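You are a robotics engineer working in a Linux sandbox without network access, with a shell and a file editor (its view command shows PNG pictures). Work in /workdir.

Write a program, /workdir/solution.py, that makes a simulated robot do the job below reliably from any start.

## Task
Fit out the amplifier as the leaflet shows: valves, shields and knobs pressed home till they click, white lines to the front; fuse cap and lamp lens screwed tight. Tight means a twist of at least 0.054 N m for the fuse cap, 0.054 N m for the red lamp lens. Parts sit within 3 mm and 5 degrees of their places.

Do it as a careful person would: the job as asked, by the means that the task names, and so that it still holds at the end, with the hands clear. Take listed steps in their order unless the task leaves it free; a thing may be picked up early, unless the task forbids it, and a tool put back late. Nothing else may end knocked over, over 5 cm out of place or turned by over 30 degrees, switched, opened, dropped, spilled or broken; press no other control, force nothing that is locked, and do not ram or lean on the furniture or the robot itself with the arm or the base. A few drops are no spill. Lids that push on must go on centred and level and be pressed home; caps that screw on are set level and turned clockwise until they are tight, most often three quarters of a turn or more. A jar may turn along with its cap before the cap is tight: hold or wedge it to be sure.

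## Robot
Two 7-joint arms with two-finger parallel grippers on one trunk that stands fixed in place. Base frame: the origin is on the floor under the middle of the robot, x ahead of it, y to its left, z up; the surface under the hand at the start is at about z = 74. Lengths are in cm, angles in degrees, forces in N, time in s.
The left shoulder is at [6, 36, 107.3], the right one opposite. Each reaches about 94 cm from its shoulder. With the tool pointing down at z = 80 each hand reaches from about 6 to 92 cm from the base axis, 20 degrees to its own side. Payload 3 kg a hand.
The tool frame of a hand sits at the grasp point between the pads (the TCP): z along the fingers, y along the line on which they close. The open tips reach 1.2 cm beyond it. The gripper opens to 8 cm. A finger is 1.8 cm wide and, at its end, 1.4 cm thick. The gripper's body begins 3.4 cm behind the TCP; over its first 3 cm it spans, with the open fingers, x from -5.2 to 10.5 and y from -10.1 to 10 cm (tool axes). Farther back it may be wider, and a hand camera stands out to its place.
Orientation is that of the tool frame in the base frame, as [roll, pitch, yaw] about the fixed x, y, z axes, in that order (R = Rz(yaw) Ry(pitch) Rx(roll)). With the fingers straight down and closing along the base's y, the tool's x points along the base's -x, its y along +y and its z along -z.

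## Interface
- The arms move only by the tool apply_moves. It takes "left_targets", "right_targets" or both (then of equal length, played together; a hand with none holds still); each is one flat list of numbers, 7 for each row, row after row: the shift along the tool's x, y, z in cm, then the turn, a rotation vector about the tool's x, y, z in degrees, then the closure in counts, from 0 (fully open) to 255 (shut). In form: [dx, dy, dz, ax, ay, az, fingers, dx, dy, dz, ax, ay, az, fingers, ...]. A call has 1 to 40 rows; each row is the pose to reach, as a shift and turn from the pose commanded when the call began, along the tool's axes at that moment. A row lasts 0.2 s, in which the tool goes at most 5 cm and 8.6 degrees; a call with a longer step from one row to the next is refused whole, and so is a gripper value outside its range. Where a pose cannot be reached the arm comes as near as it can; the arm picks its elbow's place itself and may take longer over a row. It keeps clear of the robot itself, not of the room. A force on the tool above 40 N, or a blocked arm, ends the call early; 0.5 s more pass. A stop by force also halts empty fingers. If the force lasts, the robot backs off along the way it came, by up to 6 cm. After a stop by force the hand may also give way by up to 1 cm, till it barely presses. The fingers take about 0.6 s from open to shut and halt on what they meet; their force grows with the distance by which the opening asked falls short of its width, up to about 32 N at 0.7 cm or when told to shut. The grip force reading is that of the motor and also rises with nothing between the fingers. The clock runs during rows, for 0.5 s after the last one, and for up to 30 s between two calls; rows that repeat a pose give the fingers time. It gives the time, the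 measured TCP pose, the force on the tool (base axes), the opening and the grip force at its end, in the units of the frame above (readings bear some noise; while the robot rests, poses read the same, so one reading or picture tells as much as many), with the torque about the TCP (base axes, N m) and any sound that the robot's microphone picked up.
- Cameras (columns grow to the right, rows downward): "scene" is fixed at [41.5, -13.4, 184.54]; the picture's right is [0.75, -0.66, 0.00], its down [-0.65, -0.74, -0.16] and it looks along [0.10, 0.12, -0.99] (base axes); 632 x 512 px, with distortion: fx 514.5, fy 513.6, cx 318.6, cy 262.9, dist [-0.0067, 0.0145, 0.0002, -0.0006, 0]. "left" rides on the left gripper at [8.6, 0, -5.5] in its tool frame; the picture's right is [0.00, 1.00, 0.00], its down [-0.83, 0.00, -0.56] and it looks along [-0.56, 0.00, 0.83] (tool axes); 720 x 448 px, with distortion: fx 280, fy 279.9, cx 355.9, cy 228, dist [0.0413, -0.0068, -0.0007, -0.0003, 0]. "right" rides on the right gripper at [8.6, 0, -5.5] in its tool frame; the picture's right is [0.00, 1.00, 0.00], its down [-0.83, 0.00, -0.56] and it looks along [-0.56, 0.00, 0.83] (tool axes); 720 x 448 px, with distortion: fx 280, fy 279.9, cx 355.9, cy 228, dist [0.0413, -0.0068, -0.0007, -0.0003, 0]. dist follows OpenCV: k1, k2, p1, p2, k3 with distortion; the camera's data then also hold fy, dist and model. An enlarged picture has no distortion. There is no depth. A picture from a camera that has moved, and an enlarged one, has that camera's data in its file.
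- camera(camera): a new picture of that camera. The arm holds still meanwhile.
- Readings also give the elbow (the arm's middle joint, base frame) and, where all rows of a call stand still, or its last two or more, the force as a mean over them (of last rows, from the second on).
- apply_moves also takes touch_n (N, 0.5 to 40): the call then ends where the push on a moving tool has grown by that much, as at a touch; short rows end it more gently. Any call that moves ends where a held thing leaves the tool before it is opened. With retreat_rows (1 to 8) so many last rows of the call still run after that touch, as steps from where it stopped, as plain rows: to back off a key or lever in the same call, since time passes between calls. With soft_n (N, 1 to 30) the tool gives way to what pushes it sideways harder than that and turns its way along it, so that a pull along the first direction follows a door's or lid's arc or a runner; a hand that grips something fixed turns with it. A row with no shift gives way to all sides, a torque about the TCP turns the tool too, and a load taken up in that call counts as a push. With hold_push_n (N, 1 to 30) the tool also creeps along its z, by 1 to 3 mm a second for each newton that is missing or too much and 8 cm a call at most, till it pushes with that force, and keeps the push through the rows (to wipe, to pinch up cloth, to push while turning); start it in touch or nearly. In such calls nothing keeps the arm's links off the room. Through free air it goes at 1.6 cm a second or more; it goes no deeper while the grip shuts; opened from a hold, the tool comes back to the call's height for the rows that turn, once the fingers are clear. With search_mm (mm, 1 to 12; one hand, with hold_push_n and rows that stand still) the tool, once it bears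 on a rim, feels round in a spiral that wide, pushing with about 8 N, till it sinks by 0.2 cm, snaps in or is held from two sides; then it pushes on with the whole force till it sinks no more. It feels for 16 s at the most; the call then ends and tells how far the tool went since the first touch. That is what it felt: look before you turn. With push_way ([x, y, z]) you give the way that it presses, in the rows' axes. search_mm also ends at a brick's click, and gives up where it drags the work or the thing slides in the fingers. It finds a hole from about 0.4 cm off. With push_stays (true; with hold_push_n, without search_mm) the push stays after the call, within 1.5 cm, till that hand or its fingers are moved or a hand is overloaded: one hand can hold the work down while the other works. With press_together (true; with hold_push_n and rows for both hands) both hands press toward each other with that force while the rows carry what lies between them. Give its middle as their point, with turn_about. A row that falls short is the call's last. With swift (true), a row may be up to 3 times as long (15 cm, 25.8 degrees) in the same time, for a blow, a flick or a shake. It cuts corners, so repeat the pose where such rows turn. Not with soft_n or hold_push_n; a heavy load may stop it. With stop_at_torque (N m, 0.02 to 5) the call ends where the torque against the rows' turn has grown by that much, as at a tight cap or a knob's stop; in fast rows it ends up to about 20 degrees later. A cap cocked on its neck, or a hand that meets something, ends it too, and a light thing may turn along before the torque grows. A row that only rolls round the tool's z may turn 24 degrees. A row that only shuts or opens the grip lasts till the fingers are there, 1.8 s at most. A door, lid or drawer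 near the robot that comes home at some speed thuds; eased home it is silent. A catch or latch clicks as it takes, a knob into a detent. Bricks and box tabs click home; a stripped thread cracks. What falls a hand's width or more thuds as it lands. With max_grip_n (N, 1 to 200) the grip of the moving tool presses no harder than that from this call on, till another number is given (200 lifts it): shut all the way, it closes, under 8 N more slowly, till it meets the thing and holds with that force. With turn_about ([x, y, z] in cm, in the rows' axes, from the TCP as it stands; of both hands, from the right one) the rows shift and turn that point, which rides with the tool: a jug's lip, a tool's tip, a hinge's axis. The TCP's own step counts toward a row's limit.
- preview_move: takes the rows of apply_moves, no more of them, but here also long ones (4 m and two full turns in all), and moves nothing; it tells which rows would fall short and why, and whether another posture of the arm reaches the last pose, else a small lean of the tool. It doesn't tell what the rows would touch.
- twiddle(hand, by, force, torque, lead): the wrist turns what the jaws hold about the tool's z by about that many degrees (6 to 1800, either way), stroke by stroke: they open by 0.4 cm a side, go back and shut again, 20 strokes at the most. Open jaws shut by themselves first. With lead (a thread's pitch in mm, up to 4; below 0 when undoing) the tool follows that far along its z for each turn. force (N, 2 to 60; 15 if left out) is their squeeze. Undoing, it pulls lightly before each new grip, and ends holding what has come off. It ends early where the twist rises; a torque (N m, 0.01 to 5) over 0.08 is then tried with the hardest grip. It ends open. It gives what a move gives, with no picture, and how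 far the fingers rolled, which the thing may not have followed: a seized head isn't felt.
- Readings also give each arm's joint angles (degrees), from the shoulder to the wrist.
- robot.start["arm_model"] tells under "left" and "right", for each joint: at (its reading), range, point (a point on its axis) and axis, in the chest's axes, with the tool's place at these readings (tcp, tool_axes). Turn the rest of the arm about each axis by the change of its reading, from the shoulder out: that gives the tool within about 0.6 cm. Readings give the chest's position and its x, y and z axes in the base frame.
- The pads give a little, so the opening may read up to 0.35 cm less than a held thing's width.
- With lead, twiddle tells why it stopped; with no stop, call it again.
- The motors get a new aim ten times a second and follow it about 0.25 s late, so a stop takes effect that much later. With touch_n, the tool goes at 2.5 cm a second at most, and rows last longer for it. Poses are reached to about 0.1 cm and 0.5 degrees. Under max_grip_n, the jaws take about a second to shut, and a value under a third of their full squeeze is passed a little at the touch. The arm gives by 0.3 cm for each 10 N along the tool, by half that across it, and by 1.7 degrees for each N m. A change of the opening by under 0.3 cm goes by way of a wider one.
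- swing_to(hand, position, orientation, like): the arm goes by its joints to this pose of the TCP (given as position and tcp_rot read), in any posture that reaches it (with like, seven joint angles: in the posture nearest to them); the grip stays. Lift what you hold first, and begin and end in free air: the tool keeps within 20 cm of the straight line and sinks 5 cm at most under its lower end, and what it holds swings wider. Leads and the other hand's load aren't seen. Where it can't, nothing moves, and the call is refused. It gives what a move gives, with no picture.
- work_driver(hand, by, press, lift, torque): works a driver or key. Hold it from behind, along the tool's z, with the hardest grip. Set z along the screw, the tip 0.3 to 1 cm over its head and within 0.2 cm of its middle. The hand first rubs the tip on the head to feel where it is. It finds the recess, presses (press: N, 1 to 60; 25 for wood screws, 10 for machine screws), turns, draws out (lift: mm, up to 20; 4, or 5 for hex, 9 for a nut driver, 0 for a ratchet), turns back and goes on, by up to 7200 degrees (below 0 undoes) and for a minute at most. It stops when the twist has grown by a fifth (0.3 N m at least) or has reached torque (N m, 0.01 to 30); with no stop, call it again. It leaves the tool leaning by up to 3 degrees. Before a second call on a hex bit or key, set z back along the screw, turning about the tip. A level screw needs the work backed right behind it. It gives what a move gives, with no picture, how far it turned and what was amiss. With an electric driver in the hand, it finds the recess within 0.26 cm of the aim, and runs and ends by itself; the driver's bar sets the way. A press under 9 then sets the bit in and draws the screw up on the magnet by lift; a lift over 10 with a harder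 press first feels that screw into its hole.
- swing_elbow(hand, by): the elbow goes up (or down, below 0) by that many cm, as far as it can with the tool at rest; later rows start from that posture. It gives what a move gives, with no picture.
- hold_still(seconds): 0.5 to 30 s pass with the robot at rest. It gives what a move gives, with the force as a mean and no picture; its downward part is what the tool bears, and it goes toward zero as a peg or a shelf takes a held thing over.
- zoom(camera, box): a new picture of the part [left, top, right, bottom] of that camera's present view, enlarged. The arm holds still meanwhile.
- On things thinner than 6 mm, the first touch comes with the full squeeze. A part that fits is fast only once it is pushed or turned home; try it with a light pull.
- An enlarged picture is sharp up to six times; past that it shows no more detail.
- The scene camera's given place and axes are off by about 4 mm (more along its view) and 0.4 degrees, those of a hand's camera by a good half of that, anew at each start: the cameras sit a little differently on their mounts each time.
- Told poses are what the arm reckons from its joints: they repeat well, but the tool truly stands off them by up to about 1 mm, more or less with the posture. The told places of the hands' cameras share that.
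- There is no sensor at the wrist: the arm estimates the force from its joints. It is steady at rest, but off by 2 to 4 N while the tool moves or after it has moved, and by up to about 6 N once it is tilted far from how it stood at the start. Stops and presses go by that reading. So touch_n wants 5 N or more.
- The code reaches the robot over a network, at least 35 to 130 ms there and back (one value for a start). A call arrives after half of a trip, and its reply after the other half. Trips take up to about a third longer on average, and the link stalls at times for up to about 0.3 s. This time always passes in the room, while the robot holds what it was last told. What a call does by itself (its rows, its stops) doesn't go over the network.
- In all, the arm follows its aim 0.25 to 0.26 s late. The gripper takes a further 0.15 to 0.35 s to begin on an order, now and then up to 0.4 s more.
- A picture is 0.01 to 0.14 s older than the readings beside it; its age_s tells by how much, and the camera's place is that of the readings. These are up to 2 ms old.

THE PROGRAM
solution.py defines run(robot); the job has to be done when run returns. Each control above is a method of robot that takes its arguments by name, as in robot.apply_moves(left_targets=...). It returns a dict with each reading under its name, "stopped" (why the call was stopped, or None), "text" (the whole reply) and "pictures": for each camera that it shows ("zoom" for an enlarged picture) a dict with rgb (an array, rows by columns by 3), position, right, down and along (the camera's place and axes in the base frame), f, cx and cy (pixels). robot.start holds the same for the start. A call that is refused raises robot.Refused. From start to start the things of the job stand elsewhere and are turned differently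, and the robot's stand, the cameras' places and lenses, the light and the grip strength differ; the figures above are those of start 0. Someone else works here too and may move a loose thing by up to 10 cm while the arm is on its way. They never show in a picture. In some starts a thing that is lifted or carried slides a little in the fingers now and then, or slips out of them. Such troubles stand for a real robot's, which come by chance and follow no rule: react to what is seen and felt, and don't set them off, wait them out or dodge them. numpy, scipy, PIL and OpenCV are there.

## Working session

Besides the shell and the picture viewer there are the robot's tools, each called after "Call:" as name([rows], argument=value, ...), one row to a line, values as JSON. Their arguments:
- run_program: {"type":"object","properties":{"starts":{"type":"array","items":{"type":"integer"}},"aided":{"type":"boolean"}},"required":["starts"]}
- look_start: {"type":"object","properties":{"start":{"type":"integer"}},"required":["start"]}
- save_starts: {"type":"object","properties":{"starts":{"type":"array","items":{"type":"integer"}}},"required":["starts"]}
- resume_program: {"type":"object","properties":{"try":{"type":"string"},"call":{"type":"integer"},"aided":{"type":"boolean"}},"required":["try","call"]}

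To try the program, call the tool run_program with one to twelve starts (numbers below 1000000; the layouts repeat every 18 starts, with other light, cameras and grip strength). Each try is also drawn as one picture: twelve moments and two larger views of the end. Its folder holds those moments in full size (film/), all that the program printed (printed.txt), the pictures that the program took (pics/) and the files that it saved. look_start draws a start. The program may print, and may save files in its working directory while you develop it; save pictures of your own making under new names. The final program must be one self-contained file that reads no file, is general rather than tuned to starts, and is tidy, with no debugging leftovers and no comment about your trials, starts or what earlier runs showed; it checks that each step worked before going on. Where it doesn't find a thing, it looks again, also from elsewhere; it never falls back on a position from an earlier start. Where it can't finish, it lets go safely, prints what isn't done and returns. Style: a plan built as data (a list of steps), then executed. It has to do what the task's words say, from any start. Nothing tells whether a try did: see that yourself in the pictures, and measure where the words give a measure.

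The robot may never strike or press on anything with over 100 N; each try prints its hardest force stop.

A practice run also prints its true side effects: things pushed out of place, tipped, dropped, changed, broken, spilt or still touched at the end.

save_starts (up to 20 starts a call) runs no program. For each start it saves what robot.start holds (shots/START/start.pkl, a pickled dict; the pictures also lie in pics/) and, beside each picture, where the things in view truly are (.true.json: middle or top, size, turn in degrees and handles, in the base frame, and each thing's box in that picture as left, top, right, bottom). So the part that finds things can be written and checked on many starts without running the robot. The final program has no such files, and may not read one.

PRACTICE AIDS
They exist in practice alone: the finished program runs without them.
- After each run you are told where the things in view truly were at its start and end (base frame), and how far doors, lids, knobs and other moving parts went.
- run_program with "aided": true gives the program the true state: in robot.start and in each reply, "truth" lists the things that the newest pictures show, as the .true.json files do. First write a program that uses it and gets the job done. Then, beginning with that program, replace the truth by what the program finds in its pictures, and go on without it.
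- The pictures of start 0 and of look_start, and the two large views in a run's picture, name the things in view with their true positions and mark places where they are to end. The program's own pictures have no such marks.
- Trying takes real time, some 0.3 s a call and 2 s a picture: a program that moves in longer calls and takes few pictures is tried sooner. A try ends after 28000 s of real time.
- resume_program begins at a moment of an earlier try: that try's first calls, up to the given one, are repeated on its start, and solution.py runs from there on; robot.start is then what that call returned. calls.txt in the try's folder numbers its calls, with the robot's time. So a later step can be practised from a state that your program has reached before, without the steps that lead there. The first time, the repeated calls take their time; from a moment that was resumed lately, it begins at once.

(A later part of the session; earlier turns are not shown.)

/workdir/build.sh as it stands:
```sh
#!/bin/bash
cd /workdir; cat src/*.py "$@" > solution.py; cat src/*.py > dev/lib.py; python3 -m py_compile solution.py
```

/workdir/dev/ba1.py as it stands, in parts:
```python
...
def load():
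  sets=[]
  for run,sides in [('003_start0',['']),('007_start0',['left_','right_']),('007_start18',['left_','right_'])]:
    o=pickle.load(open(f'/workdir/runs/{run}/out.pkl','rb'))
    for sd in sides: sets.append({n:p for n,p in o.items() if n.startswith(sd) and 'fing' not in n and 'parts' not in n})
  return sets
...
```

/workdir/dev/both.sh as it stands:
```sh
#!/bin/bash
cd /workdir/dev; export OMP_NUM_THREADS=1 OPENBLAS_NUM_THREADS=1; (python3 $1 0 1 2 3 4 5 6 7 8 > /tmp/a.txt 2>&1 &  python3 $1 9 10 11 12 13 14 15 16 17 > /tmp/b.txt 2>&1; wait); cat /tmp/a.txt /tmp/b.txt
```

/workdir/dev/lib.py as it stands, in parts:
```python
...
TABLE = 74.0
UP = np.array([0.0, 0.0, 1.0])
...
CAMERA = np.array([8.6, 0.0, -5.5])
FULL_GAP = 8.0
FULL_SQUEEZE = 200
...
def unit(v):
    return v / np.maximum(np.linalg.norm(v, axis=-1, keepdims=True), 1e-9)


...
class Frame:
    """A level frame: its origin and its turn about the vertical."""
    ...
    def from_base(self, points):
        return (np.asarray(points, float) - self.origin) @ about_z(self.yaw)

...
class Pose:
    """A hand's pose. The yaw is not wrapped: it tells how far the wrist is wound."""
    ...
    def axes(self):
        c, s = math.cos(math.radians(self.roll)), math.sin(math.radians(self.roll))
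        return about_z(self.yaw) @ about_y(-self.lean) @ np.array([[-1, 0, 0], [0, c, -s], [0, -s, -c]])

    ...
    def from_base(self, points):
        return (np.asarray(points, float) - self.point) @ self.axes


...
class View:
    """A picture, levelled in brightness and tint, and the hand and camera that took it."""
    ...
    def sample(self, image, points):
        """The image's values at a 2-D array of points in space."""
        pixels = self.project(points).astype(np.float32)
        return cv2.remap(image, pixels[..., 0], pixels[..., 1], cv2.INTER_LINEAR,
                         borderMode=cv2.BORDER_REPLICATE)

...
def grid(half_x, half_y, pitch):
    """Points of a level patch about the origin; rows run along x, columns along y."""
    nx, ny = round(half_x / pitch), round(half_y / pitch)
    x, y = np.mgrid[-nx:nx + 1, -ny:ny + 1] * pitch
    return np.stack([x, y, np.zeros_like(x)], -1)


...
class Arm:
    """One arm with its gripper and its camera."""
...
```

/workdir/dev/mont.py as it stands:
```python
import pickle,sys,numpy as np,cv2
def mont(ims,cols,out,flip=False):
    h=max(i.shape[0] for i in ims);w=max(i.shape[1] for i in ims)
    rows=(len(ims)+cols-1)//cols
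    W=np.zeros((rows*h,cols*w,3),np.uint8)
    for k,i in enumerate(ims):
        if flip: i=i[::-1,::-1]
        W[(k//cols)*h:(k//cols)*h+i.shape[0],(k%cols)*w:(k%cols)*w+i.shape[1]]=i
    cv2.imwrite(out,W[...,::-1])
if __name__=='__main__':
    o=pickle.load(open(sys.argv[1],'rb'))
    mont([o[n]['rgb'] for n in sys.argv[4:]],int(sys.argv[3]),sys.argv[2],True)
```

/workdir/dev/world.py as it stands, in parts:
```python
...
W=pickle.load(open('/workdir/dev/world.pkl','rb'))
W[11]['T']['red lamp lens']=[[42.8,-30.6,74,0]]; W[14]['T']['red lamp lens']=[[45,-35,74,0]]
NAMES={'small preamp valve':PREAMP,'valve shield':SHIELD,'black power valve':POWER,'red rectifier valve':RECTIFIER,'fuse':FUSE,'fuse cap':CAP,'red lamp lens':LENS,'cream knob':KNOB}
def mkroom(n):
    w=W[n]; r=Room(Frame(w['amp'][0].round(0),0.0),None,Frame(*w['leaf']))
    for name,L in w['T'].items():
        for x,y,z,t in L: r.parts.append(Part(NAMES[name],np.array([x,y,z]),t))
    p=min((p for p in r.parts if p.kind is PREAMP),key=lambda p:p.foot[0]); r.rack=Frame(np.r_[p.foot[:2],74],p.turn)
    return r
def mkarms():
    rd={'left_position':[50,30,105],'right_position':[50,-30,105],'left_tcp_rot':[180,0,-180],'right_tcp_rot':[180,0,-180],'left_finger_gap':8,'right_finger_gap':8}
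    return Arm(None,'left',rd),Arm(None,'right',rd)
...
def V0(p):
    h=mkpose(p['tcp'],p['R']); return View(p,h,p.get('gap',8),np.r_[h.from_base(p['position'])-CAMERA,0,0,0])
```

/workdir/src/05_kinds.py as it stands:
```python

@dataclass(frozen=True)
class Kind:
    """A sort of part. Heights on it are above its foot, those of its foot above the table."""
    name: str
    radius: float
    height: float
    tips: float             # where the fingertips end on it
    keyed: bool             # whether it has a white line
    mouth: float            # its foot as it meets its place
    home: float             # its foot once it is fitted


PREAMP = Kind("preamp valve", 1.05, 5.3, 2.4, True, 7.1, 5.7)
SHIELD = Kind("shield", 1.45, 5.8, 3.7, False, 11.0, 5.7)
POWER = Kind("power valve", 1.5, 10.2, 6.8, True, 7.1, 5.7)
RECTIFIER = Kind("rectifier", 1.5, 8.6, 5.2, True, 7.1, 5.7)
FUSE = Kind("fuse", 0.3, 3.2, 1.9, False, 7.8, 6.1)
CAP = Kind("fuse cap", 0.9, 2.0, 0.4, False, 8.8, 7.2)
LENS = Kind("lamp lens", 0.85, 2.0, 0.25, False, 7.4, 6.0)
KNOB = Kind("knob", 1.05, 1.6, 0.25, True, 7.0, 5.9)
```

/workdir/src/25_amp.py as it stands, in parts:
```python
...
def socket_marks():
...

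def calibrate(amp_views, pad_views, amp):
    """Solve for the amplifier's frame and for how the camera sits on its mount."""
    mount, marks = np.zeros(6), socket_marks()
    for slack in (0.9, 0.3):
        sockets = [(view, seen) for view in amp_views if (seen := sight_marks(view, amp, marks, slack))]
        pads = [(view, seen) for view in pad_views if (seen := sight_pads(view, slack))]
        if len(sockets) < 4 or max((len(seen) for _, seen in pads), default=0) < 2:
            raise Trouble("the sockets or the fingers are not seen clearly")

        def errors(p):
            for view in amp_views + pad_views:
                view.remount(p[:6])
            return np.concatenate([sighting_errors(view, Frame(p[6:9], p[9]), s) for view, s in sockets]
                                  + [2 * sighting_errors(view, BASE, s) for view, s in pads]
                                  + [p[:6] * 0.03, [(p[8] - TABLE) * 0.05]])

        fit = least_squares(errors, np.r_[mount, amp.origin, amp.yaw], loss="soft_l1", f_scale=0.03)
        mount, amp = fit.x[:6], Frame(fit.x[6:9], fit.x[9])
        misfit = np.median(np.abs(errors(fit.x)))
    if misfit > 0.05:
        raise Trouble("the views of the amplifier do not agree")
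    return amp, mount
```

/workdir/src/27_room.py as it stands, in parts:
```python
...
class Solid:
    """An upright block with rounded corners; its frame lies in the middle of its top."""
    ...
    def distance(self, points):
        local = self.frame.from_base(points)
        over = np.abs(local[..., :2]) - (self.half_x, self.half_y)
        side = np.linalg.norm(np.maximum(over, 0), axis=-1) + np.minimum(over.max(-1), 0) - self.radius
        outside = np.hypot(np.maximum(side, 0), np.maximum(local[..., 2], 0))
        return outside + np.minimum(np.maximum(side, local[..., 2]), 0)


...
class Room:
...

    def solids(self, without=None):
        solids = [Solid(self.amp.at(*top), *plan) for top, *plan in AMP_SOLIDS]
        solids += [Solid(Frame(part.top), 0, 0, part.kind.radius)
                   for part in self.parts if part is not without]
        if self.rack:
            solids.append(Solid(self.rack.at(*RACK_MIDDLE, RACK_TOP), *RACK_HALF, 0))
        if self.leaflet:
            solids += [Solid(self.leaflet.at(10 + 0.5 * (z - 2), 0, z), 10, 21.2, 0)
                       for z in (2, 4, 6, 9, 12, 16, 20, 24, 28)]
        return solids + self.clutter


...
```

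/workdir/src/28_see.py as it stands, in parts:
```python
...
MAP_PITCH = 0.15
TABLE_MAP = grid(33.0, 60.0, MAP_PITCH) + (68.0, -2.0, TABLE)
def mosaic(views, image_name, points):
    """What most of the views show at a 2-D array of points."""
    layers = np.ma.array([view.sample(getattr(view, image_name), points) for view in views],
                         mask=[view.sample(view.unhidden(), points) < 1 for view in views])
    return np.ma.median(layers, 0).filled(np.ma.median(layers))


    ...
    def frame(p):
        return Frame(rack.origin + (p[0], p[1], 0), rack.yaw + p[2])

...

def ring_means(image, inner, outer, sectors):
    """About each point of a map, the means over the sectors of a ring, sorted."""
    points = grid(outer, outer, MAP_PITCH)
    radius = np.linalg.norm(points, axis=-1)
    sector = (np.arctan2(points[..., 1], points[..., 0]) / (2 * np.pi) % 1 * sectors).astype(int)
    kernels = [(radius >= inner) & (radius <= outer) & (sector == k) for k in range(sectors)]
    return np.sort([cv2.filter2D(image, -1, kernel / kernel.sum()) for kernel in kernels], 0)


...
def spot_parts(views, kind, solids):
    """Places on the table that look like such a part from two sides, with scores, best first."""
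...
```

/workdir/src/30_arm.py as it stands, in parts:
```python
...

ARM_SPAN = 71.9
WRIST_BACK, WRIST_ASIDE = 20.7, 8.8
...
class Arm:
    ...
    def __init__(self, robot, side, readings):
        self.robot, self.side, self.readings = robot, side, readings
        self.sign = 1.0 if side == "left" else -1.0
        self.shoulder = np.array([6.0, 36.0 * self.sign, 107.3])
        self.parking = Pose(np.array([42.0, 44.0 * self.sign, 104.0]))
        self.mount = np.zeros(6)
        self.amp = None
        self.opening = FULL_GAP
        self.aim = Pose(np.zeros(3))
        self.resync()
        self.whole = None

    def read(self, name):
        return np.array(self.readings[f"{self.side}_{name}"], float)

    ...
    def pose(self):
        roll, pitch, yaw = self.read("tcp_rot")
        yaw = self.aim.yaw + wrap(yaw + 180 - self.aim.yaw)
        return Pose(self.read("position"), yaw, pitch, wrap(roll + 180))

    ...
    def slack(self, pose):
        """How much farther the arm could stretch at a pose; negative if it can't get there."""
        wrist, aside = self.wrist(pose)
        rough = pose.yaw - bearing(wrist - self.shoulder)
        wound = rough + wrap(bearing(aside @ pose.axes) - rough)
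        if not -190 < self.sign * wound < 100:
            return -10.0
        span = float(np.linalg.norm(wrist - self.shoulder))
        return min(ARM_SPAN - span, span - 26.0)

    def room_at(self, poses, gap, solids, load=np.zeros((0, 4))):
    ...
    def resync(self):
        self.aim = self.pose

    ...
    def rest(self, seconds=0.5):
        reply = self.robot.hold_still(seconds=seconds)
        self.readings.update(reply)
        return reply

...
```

View /workdir/v/a.png

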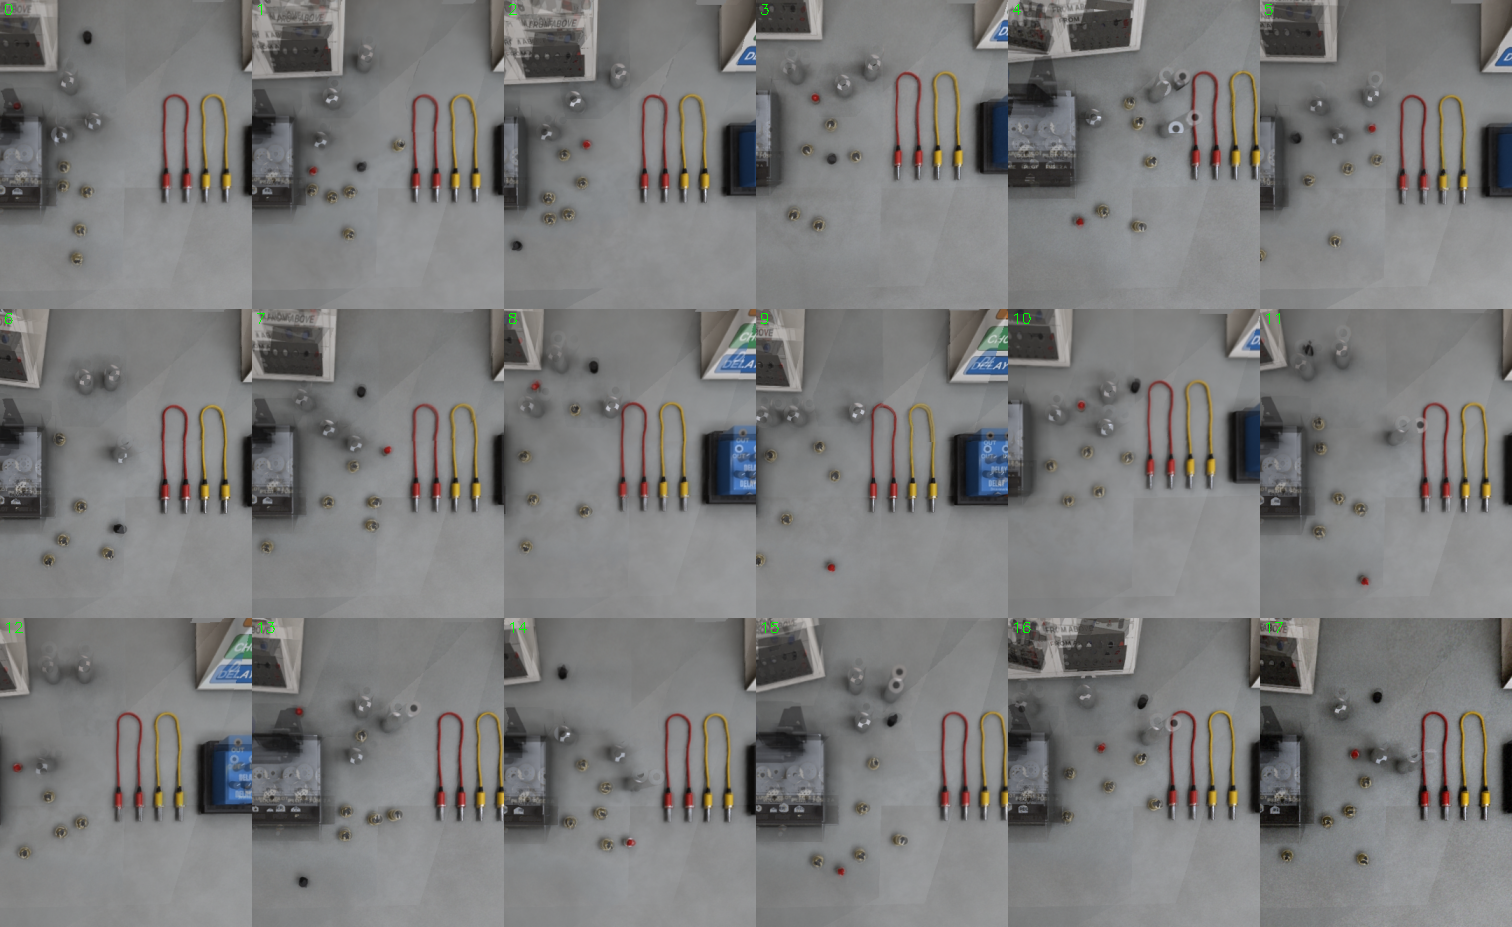

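```bash
cd /workdir && python3 - <<'EOF'
import re
def sub(f,a,b):
    s=open(f).read(); assert a in s,(f,a); open(f,'w').write(s.replace(a,b,1))

open('src/05_kinds.py','w').write('''

@dataclass(frozen=True)
class Kind:
    """A sort of part. Heights on it are above its foot, those of its foot above the table."""
    name: str
    radius: float
    height: float
    tips: float             # where the fingertips end on it
    keyed: bool             # whether it has a white line
    mouth: float            # its foot as it meets its place
    home: float             # its foot once it is fitted
    push: float             # the hardest push that fitting it may take, in N
    squeeze: float = FULL_SQUEEZE


PREAMP = Kind("preamp valve", 1.05, 5.3, 2.4, True, 7.1, 5.7, 17.0)
SHIELD = Kind("shield", 1.45, 5.8, 3.7, False, 11.0, 5.8, 10.0)
POWER = Kind("power valve", 1.5, 10.2, 6.8, True, 7.1, 5.7, 26.0)
RECTIFIER = Kind("rectifier", 1.5, 8.6, 5.2, True, 7.1, 5.7, 26.0)
FUSE = Kind("fuse", 0.3, 3.2, 1.9, False, 7.8, 6.1, 6.0, squeeze=12.0)
CAP = Kind("fuse cap", 0.9, 2.0, 0.4, False, 8.8, 7.2, 5.0)
LENS = Kind("lamp lens", 0.85, 2.0, 0.25, False, 7.4, 6.3, 5.0)
KNOB = Kind("knob", 1.05, 1.6, 0.25, True, 7.0, 5.9, 11.0)
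LOOSE_KINDS = (SHIELD, KNOB, CAP, LENS)
''')

sub('src/27_room.py','''    def solids(self, without=None):
        solids =''','''    def solids(self, without=None):
        if self.amp is None:
            return [Solid(Frame(np.array([70.0, 0.0, TABLE + 18])), 40, 60, 0)]
        solids =''')

sub('src/28_see.py','''def ring_means(''','''def spot_clutter(views, known):
    """Solids for the gaudy things that lie about: low ones for leads, tall ones for the rest."""
    points = TABLE_MAP + 0.4 * UP
    gaudy = np.hypot(mosaic(views, "red", points), mosaic(views, "yellow", points)) > 0.17
    for solid in known:
        gaudy &= solid.distance(TABLE_MAP) > 2.5
    gaudy = cv2.dilate(gaudy.astype(np.uint8), np.ones((4, 4), np.uint8))
    solids = []
    for outline in cv2.findContours(gaudy.T.copy(), cv2.RETR_EXTERNAL, cv2.CHAIN_APPROX_NONE)[0]:
        middle, size, yaw = cv2.minAreaRect(outline)
        half = np.array(size) * MAP_PITCH / 2
        if half.max() > 4.0:
            lead = cv2.contourArea(outline) < 0.5 * np.prod(size)
            top = TABLE_MAP[0, 0] + (*np.multiply(middle, MAP_PITCH), 1.5 if lead else 8.0)
            solids.append(Solid(Frame(top, yaw), *(half + 3.5 * (half == half.max()) if lead else half + 2), 0))
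    return solids


def ring_means(''')

s=open('src/25_amp.py').read()
s=s.replace('''def calibrate(amp_views, pad_views, amp):''','''def calibrate(amp_views, pad_views, amp, mount):''').replace('''    mount, marks = np.zeros(6), socket_marks()
''','''    marks = socket_marks()
''')
open('src/25_amp.py','w').write(s)

sub('src/30_arm.py','''        self.mount = np.zeros(6)
        self.amp = None
        self.opening = FULL_GAP
        self.aim = Pose(np.zeros(3))
        self.resync()
        self.whole = None
''','''        self.posture = self.read("joint angles")
        self.amp = None
        self.opening = FULL_GAP
        self.aim = Pose(np.zeros(3))
        self.resync()
        picture = readings["pictures"][side]
        self.mount = np.r_[self.pose.from_base(picture["position"]) - CAMERA, 0, 0, 0]
        self.whole = View(picture, self.pose, self.gap, self.mount)
''')
sub('src/30_arm.py','''        span = float(np.linalg.norm(wrist - self.shoulder))
        return min(ARM_SPAN - span, span - 26.0)
''','''        reach = wrist - self.shoulder
        span = float(np.linalg.norm(reach))
        crook = math.acos(np.clip((span ** 2 + FOREARM ** 2 - UPPER_ARM ** 2) / (2 * span * FOREARM), -1, 1))
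        forearm_slant = math.acos(-reach[2] / span) - crook
        hand_slant = math.atan2(pose.axes[:, 2] @ unit(reach * (1, 1, 0)), -pose.axes[2, 2])
        return min(UPPER_ARM + FOREARM - span, span - 26.0, math.degrees(forearm_slant - hand_slant) / 2 + 2.5)
''')
sub('src/30_arm.py','ARM_SPAN = 71.9','UPPER_ARM, FOREARM = 32.65, 39.25')
EOF
./build.sh; cd dev; cat > t14.py <<'EOF'
from world import *
for n in map(int,sys.argv[1:]):
    d=pickle.load(open(f'../survey/{n}.pkl','rb')); r=mkroom(n); t0=time.time()
    vs=[V0(d[k]) for k in ['L0','L1','R0','R1','R2','R3']]
    S=Room(r.amp,r.rack,r.leaflet).solids()
    C=spot_clutter(vs,S); o=str(n)+' '+' '.join('%s %.0fx%.0f'%(r.amp.from_base(c.frame.origin).round(0),c.half_x,c.half_y) for c in C)
    for k in (KNOB,SHIELD,CAP,LENS):
        f=spot_parts(vs,k,S+[c for c in C if c.frame.origin[2]>80]); T=[p.foot for p in r.parts if p.kind is k]
        good=[s for s,q in f if min(np.linalg.norm(q-t) for t in T)<1.1]; bad=[(round(s,2),*q[:2].round(0).tolist()) for s,q in f if min(np.linalg.norm(q-t) for t in T)>=1.1]
        o+=' | %d %.2f %s'%(len(good),min(good,default=0),bad[:1])
    print(o,'%.0fs'%(time.time()-t0),flush=True)
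L,R=mkarms()
if n==17:
  for y in (-6,9):
    print([[round(R.slack(Pose(np.array([59.1,y+yy,83]),yaw,lean)),1) for yaw in (-25,20,60)] for yy in (-14.2,-9.5) for lean in (15,20,25,35)])
EOF
./both.sh t14.py
```

```text
0 [  7. -45.   2.] 3x12 [  7. -53.   2.] 12x3 | 5 0.45 [] | 3 1.26 [] | 1 1.25 [(0.45, 71.0, 41.0)] | 1 0.81 [] 6s
1 [  7. -44.   2.] 3x12 [  7. -50.   2.] 1x11 [  7. -55.   2.] 11x1 | 5 0.39 [] | 3 1.27 [(0.51, 64.0, -27.0)] | 1 1.08 [(0.44, 63.0, -60.0)] | 1 1.26 [] 6s
2 [  7. -44.   2.] 3x12 [  7. -50.   2.] 2x12 [  6. -55.   8.] 9x3 [  1. -64.   8.] 4x8 | 5 0.65 [] | 3 1.30 [] | 1 1.19 [(0.5, 74.0, 42.0)] | 1 1.29 [] 6s
3 [  7. -45.   2.] 3x12 [  7. -53.   2.] 3x12 [  1. -64.   8.] 4x8 | 5 0.53 [] | 3 1.29 [] | 1 1.07 [(0.48, 85.0, -16.0)] | 1 1.15 [] 6s
4 [  7. -44.   2.] 3x12 [  7. -53.   2.] 12x3 | 5 0.38 [(0.31, 69.0, -56.0)] | 3 1.04 [] | 1 0.30 [(0.32, 75.0, -47.0)] | 1 1.27 [] 6s
5 [  7. -45.   2.] 3x12 [  7. -53.   2.] 12x3 [  1. -65.   8.] 3x8 | 5 0.72 [(0.44, 64.0, -46.0)] | 3 1.30 [] | 1 0.97 [(0.37, 72.0, -23.0)] | 1 1.28 [] 6s
6 [  7. -44.   2.] 3x12 [  6. -53.   2.] 12x3 | 5 0.53 [(0.51, 64.0, -51.0)] | 3 1.26 [] | 1 0.52 [(1.06, 54.0, -32.0)] | 1 1.29 [] 6s
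7 [  7. -44.   2.] 3x12 [  7. -50.   2.] 1x12 [  6. -55.   8.] 9x3 | 5 0.55 [] | 3 1.30 [] | 1 1.28 [(0.5, 73.0, 32.0)] | 1 1.19 [] 6s
8 [  6. -42.   8.] 9x3 [  7. -47.   2.] 12x2 [  7. -53.   2.] 12x3 [  1. -67.   8.] 6x8 | 5 0.55 [(0.32, 64.0, -42.0)] | 2 1.29 [] | 1 1.20 [(0.42, 79.0, -24.0)] | 1 1.15 [] 6s
Traceback (most recent call last):
  File "/workdir/dev/t14.py", line 12, in <module>
    L,R=mkarms()
        ~~~~~~^^
  File "/workdir/dev/world.py", line 16, in mkarms
    return Arm(None,'left',rd),Arm(None,'right',rd)
           ~~~^^^^^^^^^^^^^^^^
  File "/workdir/dev/lib.py", line 718, in __init__
    self.posture = self.read("joint angles")
                   ~~~~~~~~~^^^^^^^^^^^^^^^^
  File "/workdir/dev/lib.py", line 728, in read
    return np.array(self.readings[f"{self.side}_{name}"], float)
                    ~~~~~~~~~~~~~^^^^^^^^^^^^^^^^^^^^^^^
KeyError: 'left_joint angles'
9 [  7. -42.   2.] 1x12 [  6. -46.   2.] 11x1 [  3. -55.   8.] 2x6 [ 23. -66.   8.] 6x4 [  1. -66.   8.] 6x8 | 5 0.61 [] | 3 1.29 [] | 1 1.28 [(0.41, 47.0, -9.0)] | 0 0.00 [(1.26, 46.0, -24.0)] 6s
10 [  7. -45.   2.] 3x12 [  7. -50.   2.] 1x11 [  7. -55.   2.] 12x1 [  1. -64.   8.] 4x8 | 5 0.53 [] | 3 1.29 [] | 1 1.02 [(0.4, 79.0, 40.0)] | 1 1.03 [] 6s
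11 [  4. -42.   8.] 7x2 [  7. -45.   2.] 3x12 [  7. -53.   2.] 12x3 | 5 0.50 [(0.36, 64.0, -51.0)] | 3 1.26 [(0.31, 69.0, -18.0)] | 1 1.21 [(0.43, 63.0, -61.0)] | 1 1.26 [] 6s
12 [  7. -45.   2.] 3x12 [  7. -53.   2.] 12x3 [  1. -67.   8.] 6x8 | 5 0.61 [(0.4, 64.0, -42.0)] | 3 1.26 [] | 1 1.11 [(0.45, 69.0, -17.0)] | 1 1.27 [] 6s
13 [  7. -44.   2.] 3x12 [  7. -53.   2.] 12x3 | 5 0.42 [(0.37, 64.0, -60.0)] | 3 1.30 [] | 1 1.07 [(0.35, 72.0, -28.0)] | 1 1.10 [] 6s
14 [  7. -44.   2.] 3x12 [  6. -53.   2.] 12x3 | 5 0.51 [] | 3 1.30 [] | 1 1.30 [(0.42, 72.0, -60.0)] | 0 0.00 [(1.01, 53.0, -35.0)] 6s
15 [  7. -45.   2.] 3x12 [  7. -53.   2.] 12x3 | 5 0.45 [(0.45, 64.0, -60.0)] | 3 1.30 [] | 1 1.29 [(0.46, 73.0, 32.0)] | 1 1.21 [] 6s
16 [  5. -42.   8.] 8x3 [  8. -46.   2.] 12x3 [  7. -53.   2.] 12x3 | 5 0.41 [(0.37, 65.0, -55.0)] | 3 1.27 [] | 1 1.11 [(0.46, 63.0, -60.0)] | 1 1.29 [] 6s
17 [  7. -44.   2.] 3x12 [  7. -53.   2.] 12x3 | 5 0.56 [(0.8, 64.0, -55.0)] | 3 1.29 [(0.31, 83.0, -12.0)] | 1 1.15 [(0.5, 72.0, -31.0)] | 1 1.30 [] 6s
Traceback (most recent call last):
  File "/workdir/dev/t14.py", line 12, in <module>
    L,R=mkarms()
        ~~~~~~^^
  File "/workdir/dev/world.py", line 16, in mkarms
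    return Arm(None,'left',rd),Arm(None,'right',rd)
           ~~~^^^^^^^^^^^^^^^^
  File "/workdir/dev/lib.py", line 718, in __init__
    self.posture = self.read("joint angles")
                   ~~~~~~~~~^^^^^^^^^^^^^^^^
  File "/workdir/dev/lib.py", line 728, in read
    return np.array(self.readings[f"{self.side}_{name}"], float)
                    ~~~~~~~~~~~~~^^^^^^^^^^^^^^^^^^^^^^^
KeyError: 'left_joint angles'
```

```bash
cd /workdir && cat > dev/ed.py <<'EOF'
def sub(f,a,b):
    f='/workdir/'+f; s=open(f).read(); assert s.count(a)==1,(f,s.count(a),a); open(f,'w').write(s.replace(a,b,1))
def cut(f,a,z,b=''):
    "replace from a up to (not including) z"
    f='/workdir/'+f; s=open(f).read(); i=s.index(a); j=s.index(z,i+1) if z else len(s); open(f,'w').write(s[:i]+b+s[j:])
EOF
cd dev; python3 - <<'EOF'
from ed import *
cut('src/28_see.py','    gaudy = cv2.dilate','def ring_means','''    count, labels = cv2.connectedComponents(cv2.dilate(gaudy.astype(np.uint8), np.ones((5, 5), np.uint8)))
    solids = []
    for blob in (np.uint8(labels == label) for label in range(1, count)):
        middle, size, yaw = cv2.minAreaRect(np.argwhere(blob))
        half = np.array(size) * MAP_PITCH / 2
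        if half.max() > 4.0:
            bulky = cv2.erode(blob, np.ones((24, 24), np.uint8)).any()
            top = TABLE_MAP[0, 0] + (*np.multiply(middle, MAP_PITCH), 8.0 if bulky else 1.5)
            half += 2.5 if bulky else np.where(half == half.max(), 3.0, -0.3)
            solids.append(Solid(Frame(top, yaw), *half, 0))
    return solids


''')
sub('dev/world.py',"    return Arm(None","    rd=pickle.load(open('/workdir/shots/0/start.pkl','rb'))\n    return Arm(None")
sub('dev/world.py',"W[14]['T']['red lamp lens']=[[45,-35,74,0]]","W[14]['T']['red lamp lens']=[[53,-35,74,0]]; W[9]['T']['red lamp lens']=[[45.8,-24.2,74,0]]")
sub('dev/t14.py',"S+[c for c in C if c.frame.origin[2]>80]","S+C")
EOF
../build.sh; cat > t15.py <<'EOF'
from world import *
from mont import mont
ims=[]
for n in (1,4,17):
    d=pickle.load(open(f'../survey/{n}.pkl','rb')); r=mkroom(n)
    vs=[V0(d[k]) for k in ['R0','R1','R2','R3']]
    for p in [p for p in r.parts if p.kind is KNOB][:4]:
        P=grid(2.4,2.4,MAP_PITCH)+p.top; o=[]
        for v in vs:
            sh,ye=v.sample(v.shade,P),v.sample(v.yellow,P)
            a=(ring_means(ye, 0.85, 1.15, 4)[1] - ring_means(ye, 0, 0.6, 1)[0]) / 0.04; b=(ring_means(sh, 0.9, 1.2, 4)[0] - ring_means(sh, 0.2, 0.75, 4)[2]) / 0.4
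            c=(ring_means(sh, 0.9, 1.2, 4)[1] - ring_means(sh, 0.2, 0.75, 4)[1]) / 0.4
            m=np.minimum(a,b)[10:-10,10:-10]; i=tuple(np.add(np.unravel_index(m.argmax(),m.shape),10)); o.append('%.1f/%.1f/%.1f'%(a[i],b[i],c[i]))
            ims.append(cv2.resize(np.clip(v.sample(v.rgb,P)*140,0,255).astype(np.uint8),None,fx=2.6,fy=2.6))
        print(n,*o,sep='   ')
mont(ims,16,'../v/a.png')
EOF
python3 t15.py
```

```text
1   0.5/0.7/1.4   -0.0/-0.0/0.1   0.6/0.6/1.5   0.6/0.5/1.0
1   0.7/0.8/1.2   -0.3/-0.1/0.5   0.5/1.2/1.6   0.7/0.6/1.3
1   0.3/1.6/1.7   0.7/0.7/0.8   -0.0/-0.0/-0.0   0.5/0.9/1.7
1   0.6/0.5/1.0   0.8/0.6/0.8   0.4/0.7/1.5   0.6/0.3/0.4
4   0.7/0.8/1.2   0.0/-0.0/-0.0   0.6/0.9/1.7   0.7/0.6/1.3
4   0.4/0.4/1.8   0.8/0.8/0.9   -0.1/-0.6/-0.1   0.4/1.0/1.5
4   0.6/0.7/0.9   0.0/0.0/0.0   -0.0/-0.0/-0.0   0.6/0.7/1.2
4   0.2/0.4/1.9   0.8/1.2/1.8   0.6/0.5/0.8   0.2/1.2/1.9
17   1.1/1.4/2.5   0.1/-0.0/-0.0   0.3/1.0/2.3   0.6/1.4/1.8
17   0.7/1.2/1.3   -0.1/-0.0/-0.0   0.7/0.9/1.5   1.0/1.4/2.0
17   0.7/0.6/1.9   -0.2/-0.4/-0.0   0.8/0.9/1.8   0.7/1.3/1.3
17   0.9/1.5/2.7   -0.1/-0.1/-0.0   0.7/1.2/2.6   0.7/1.0/1.5
```

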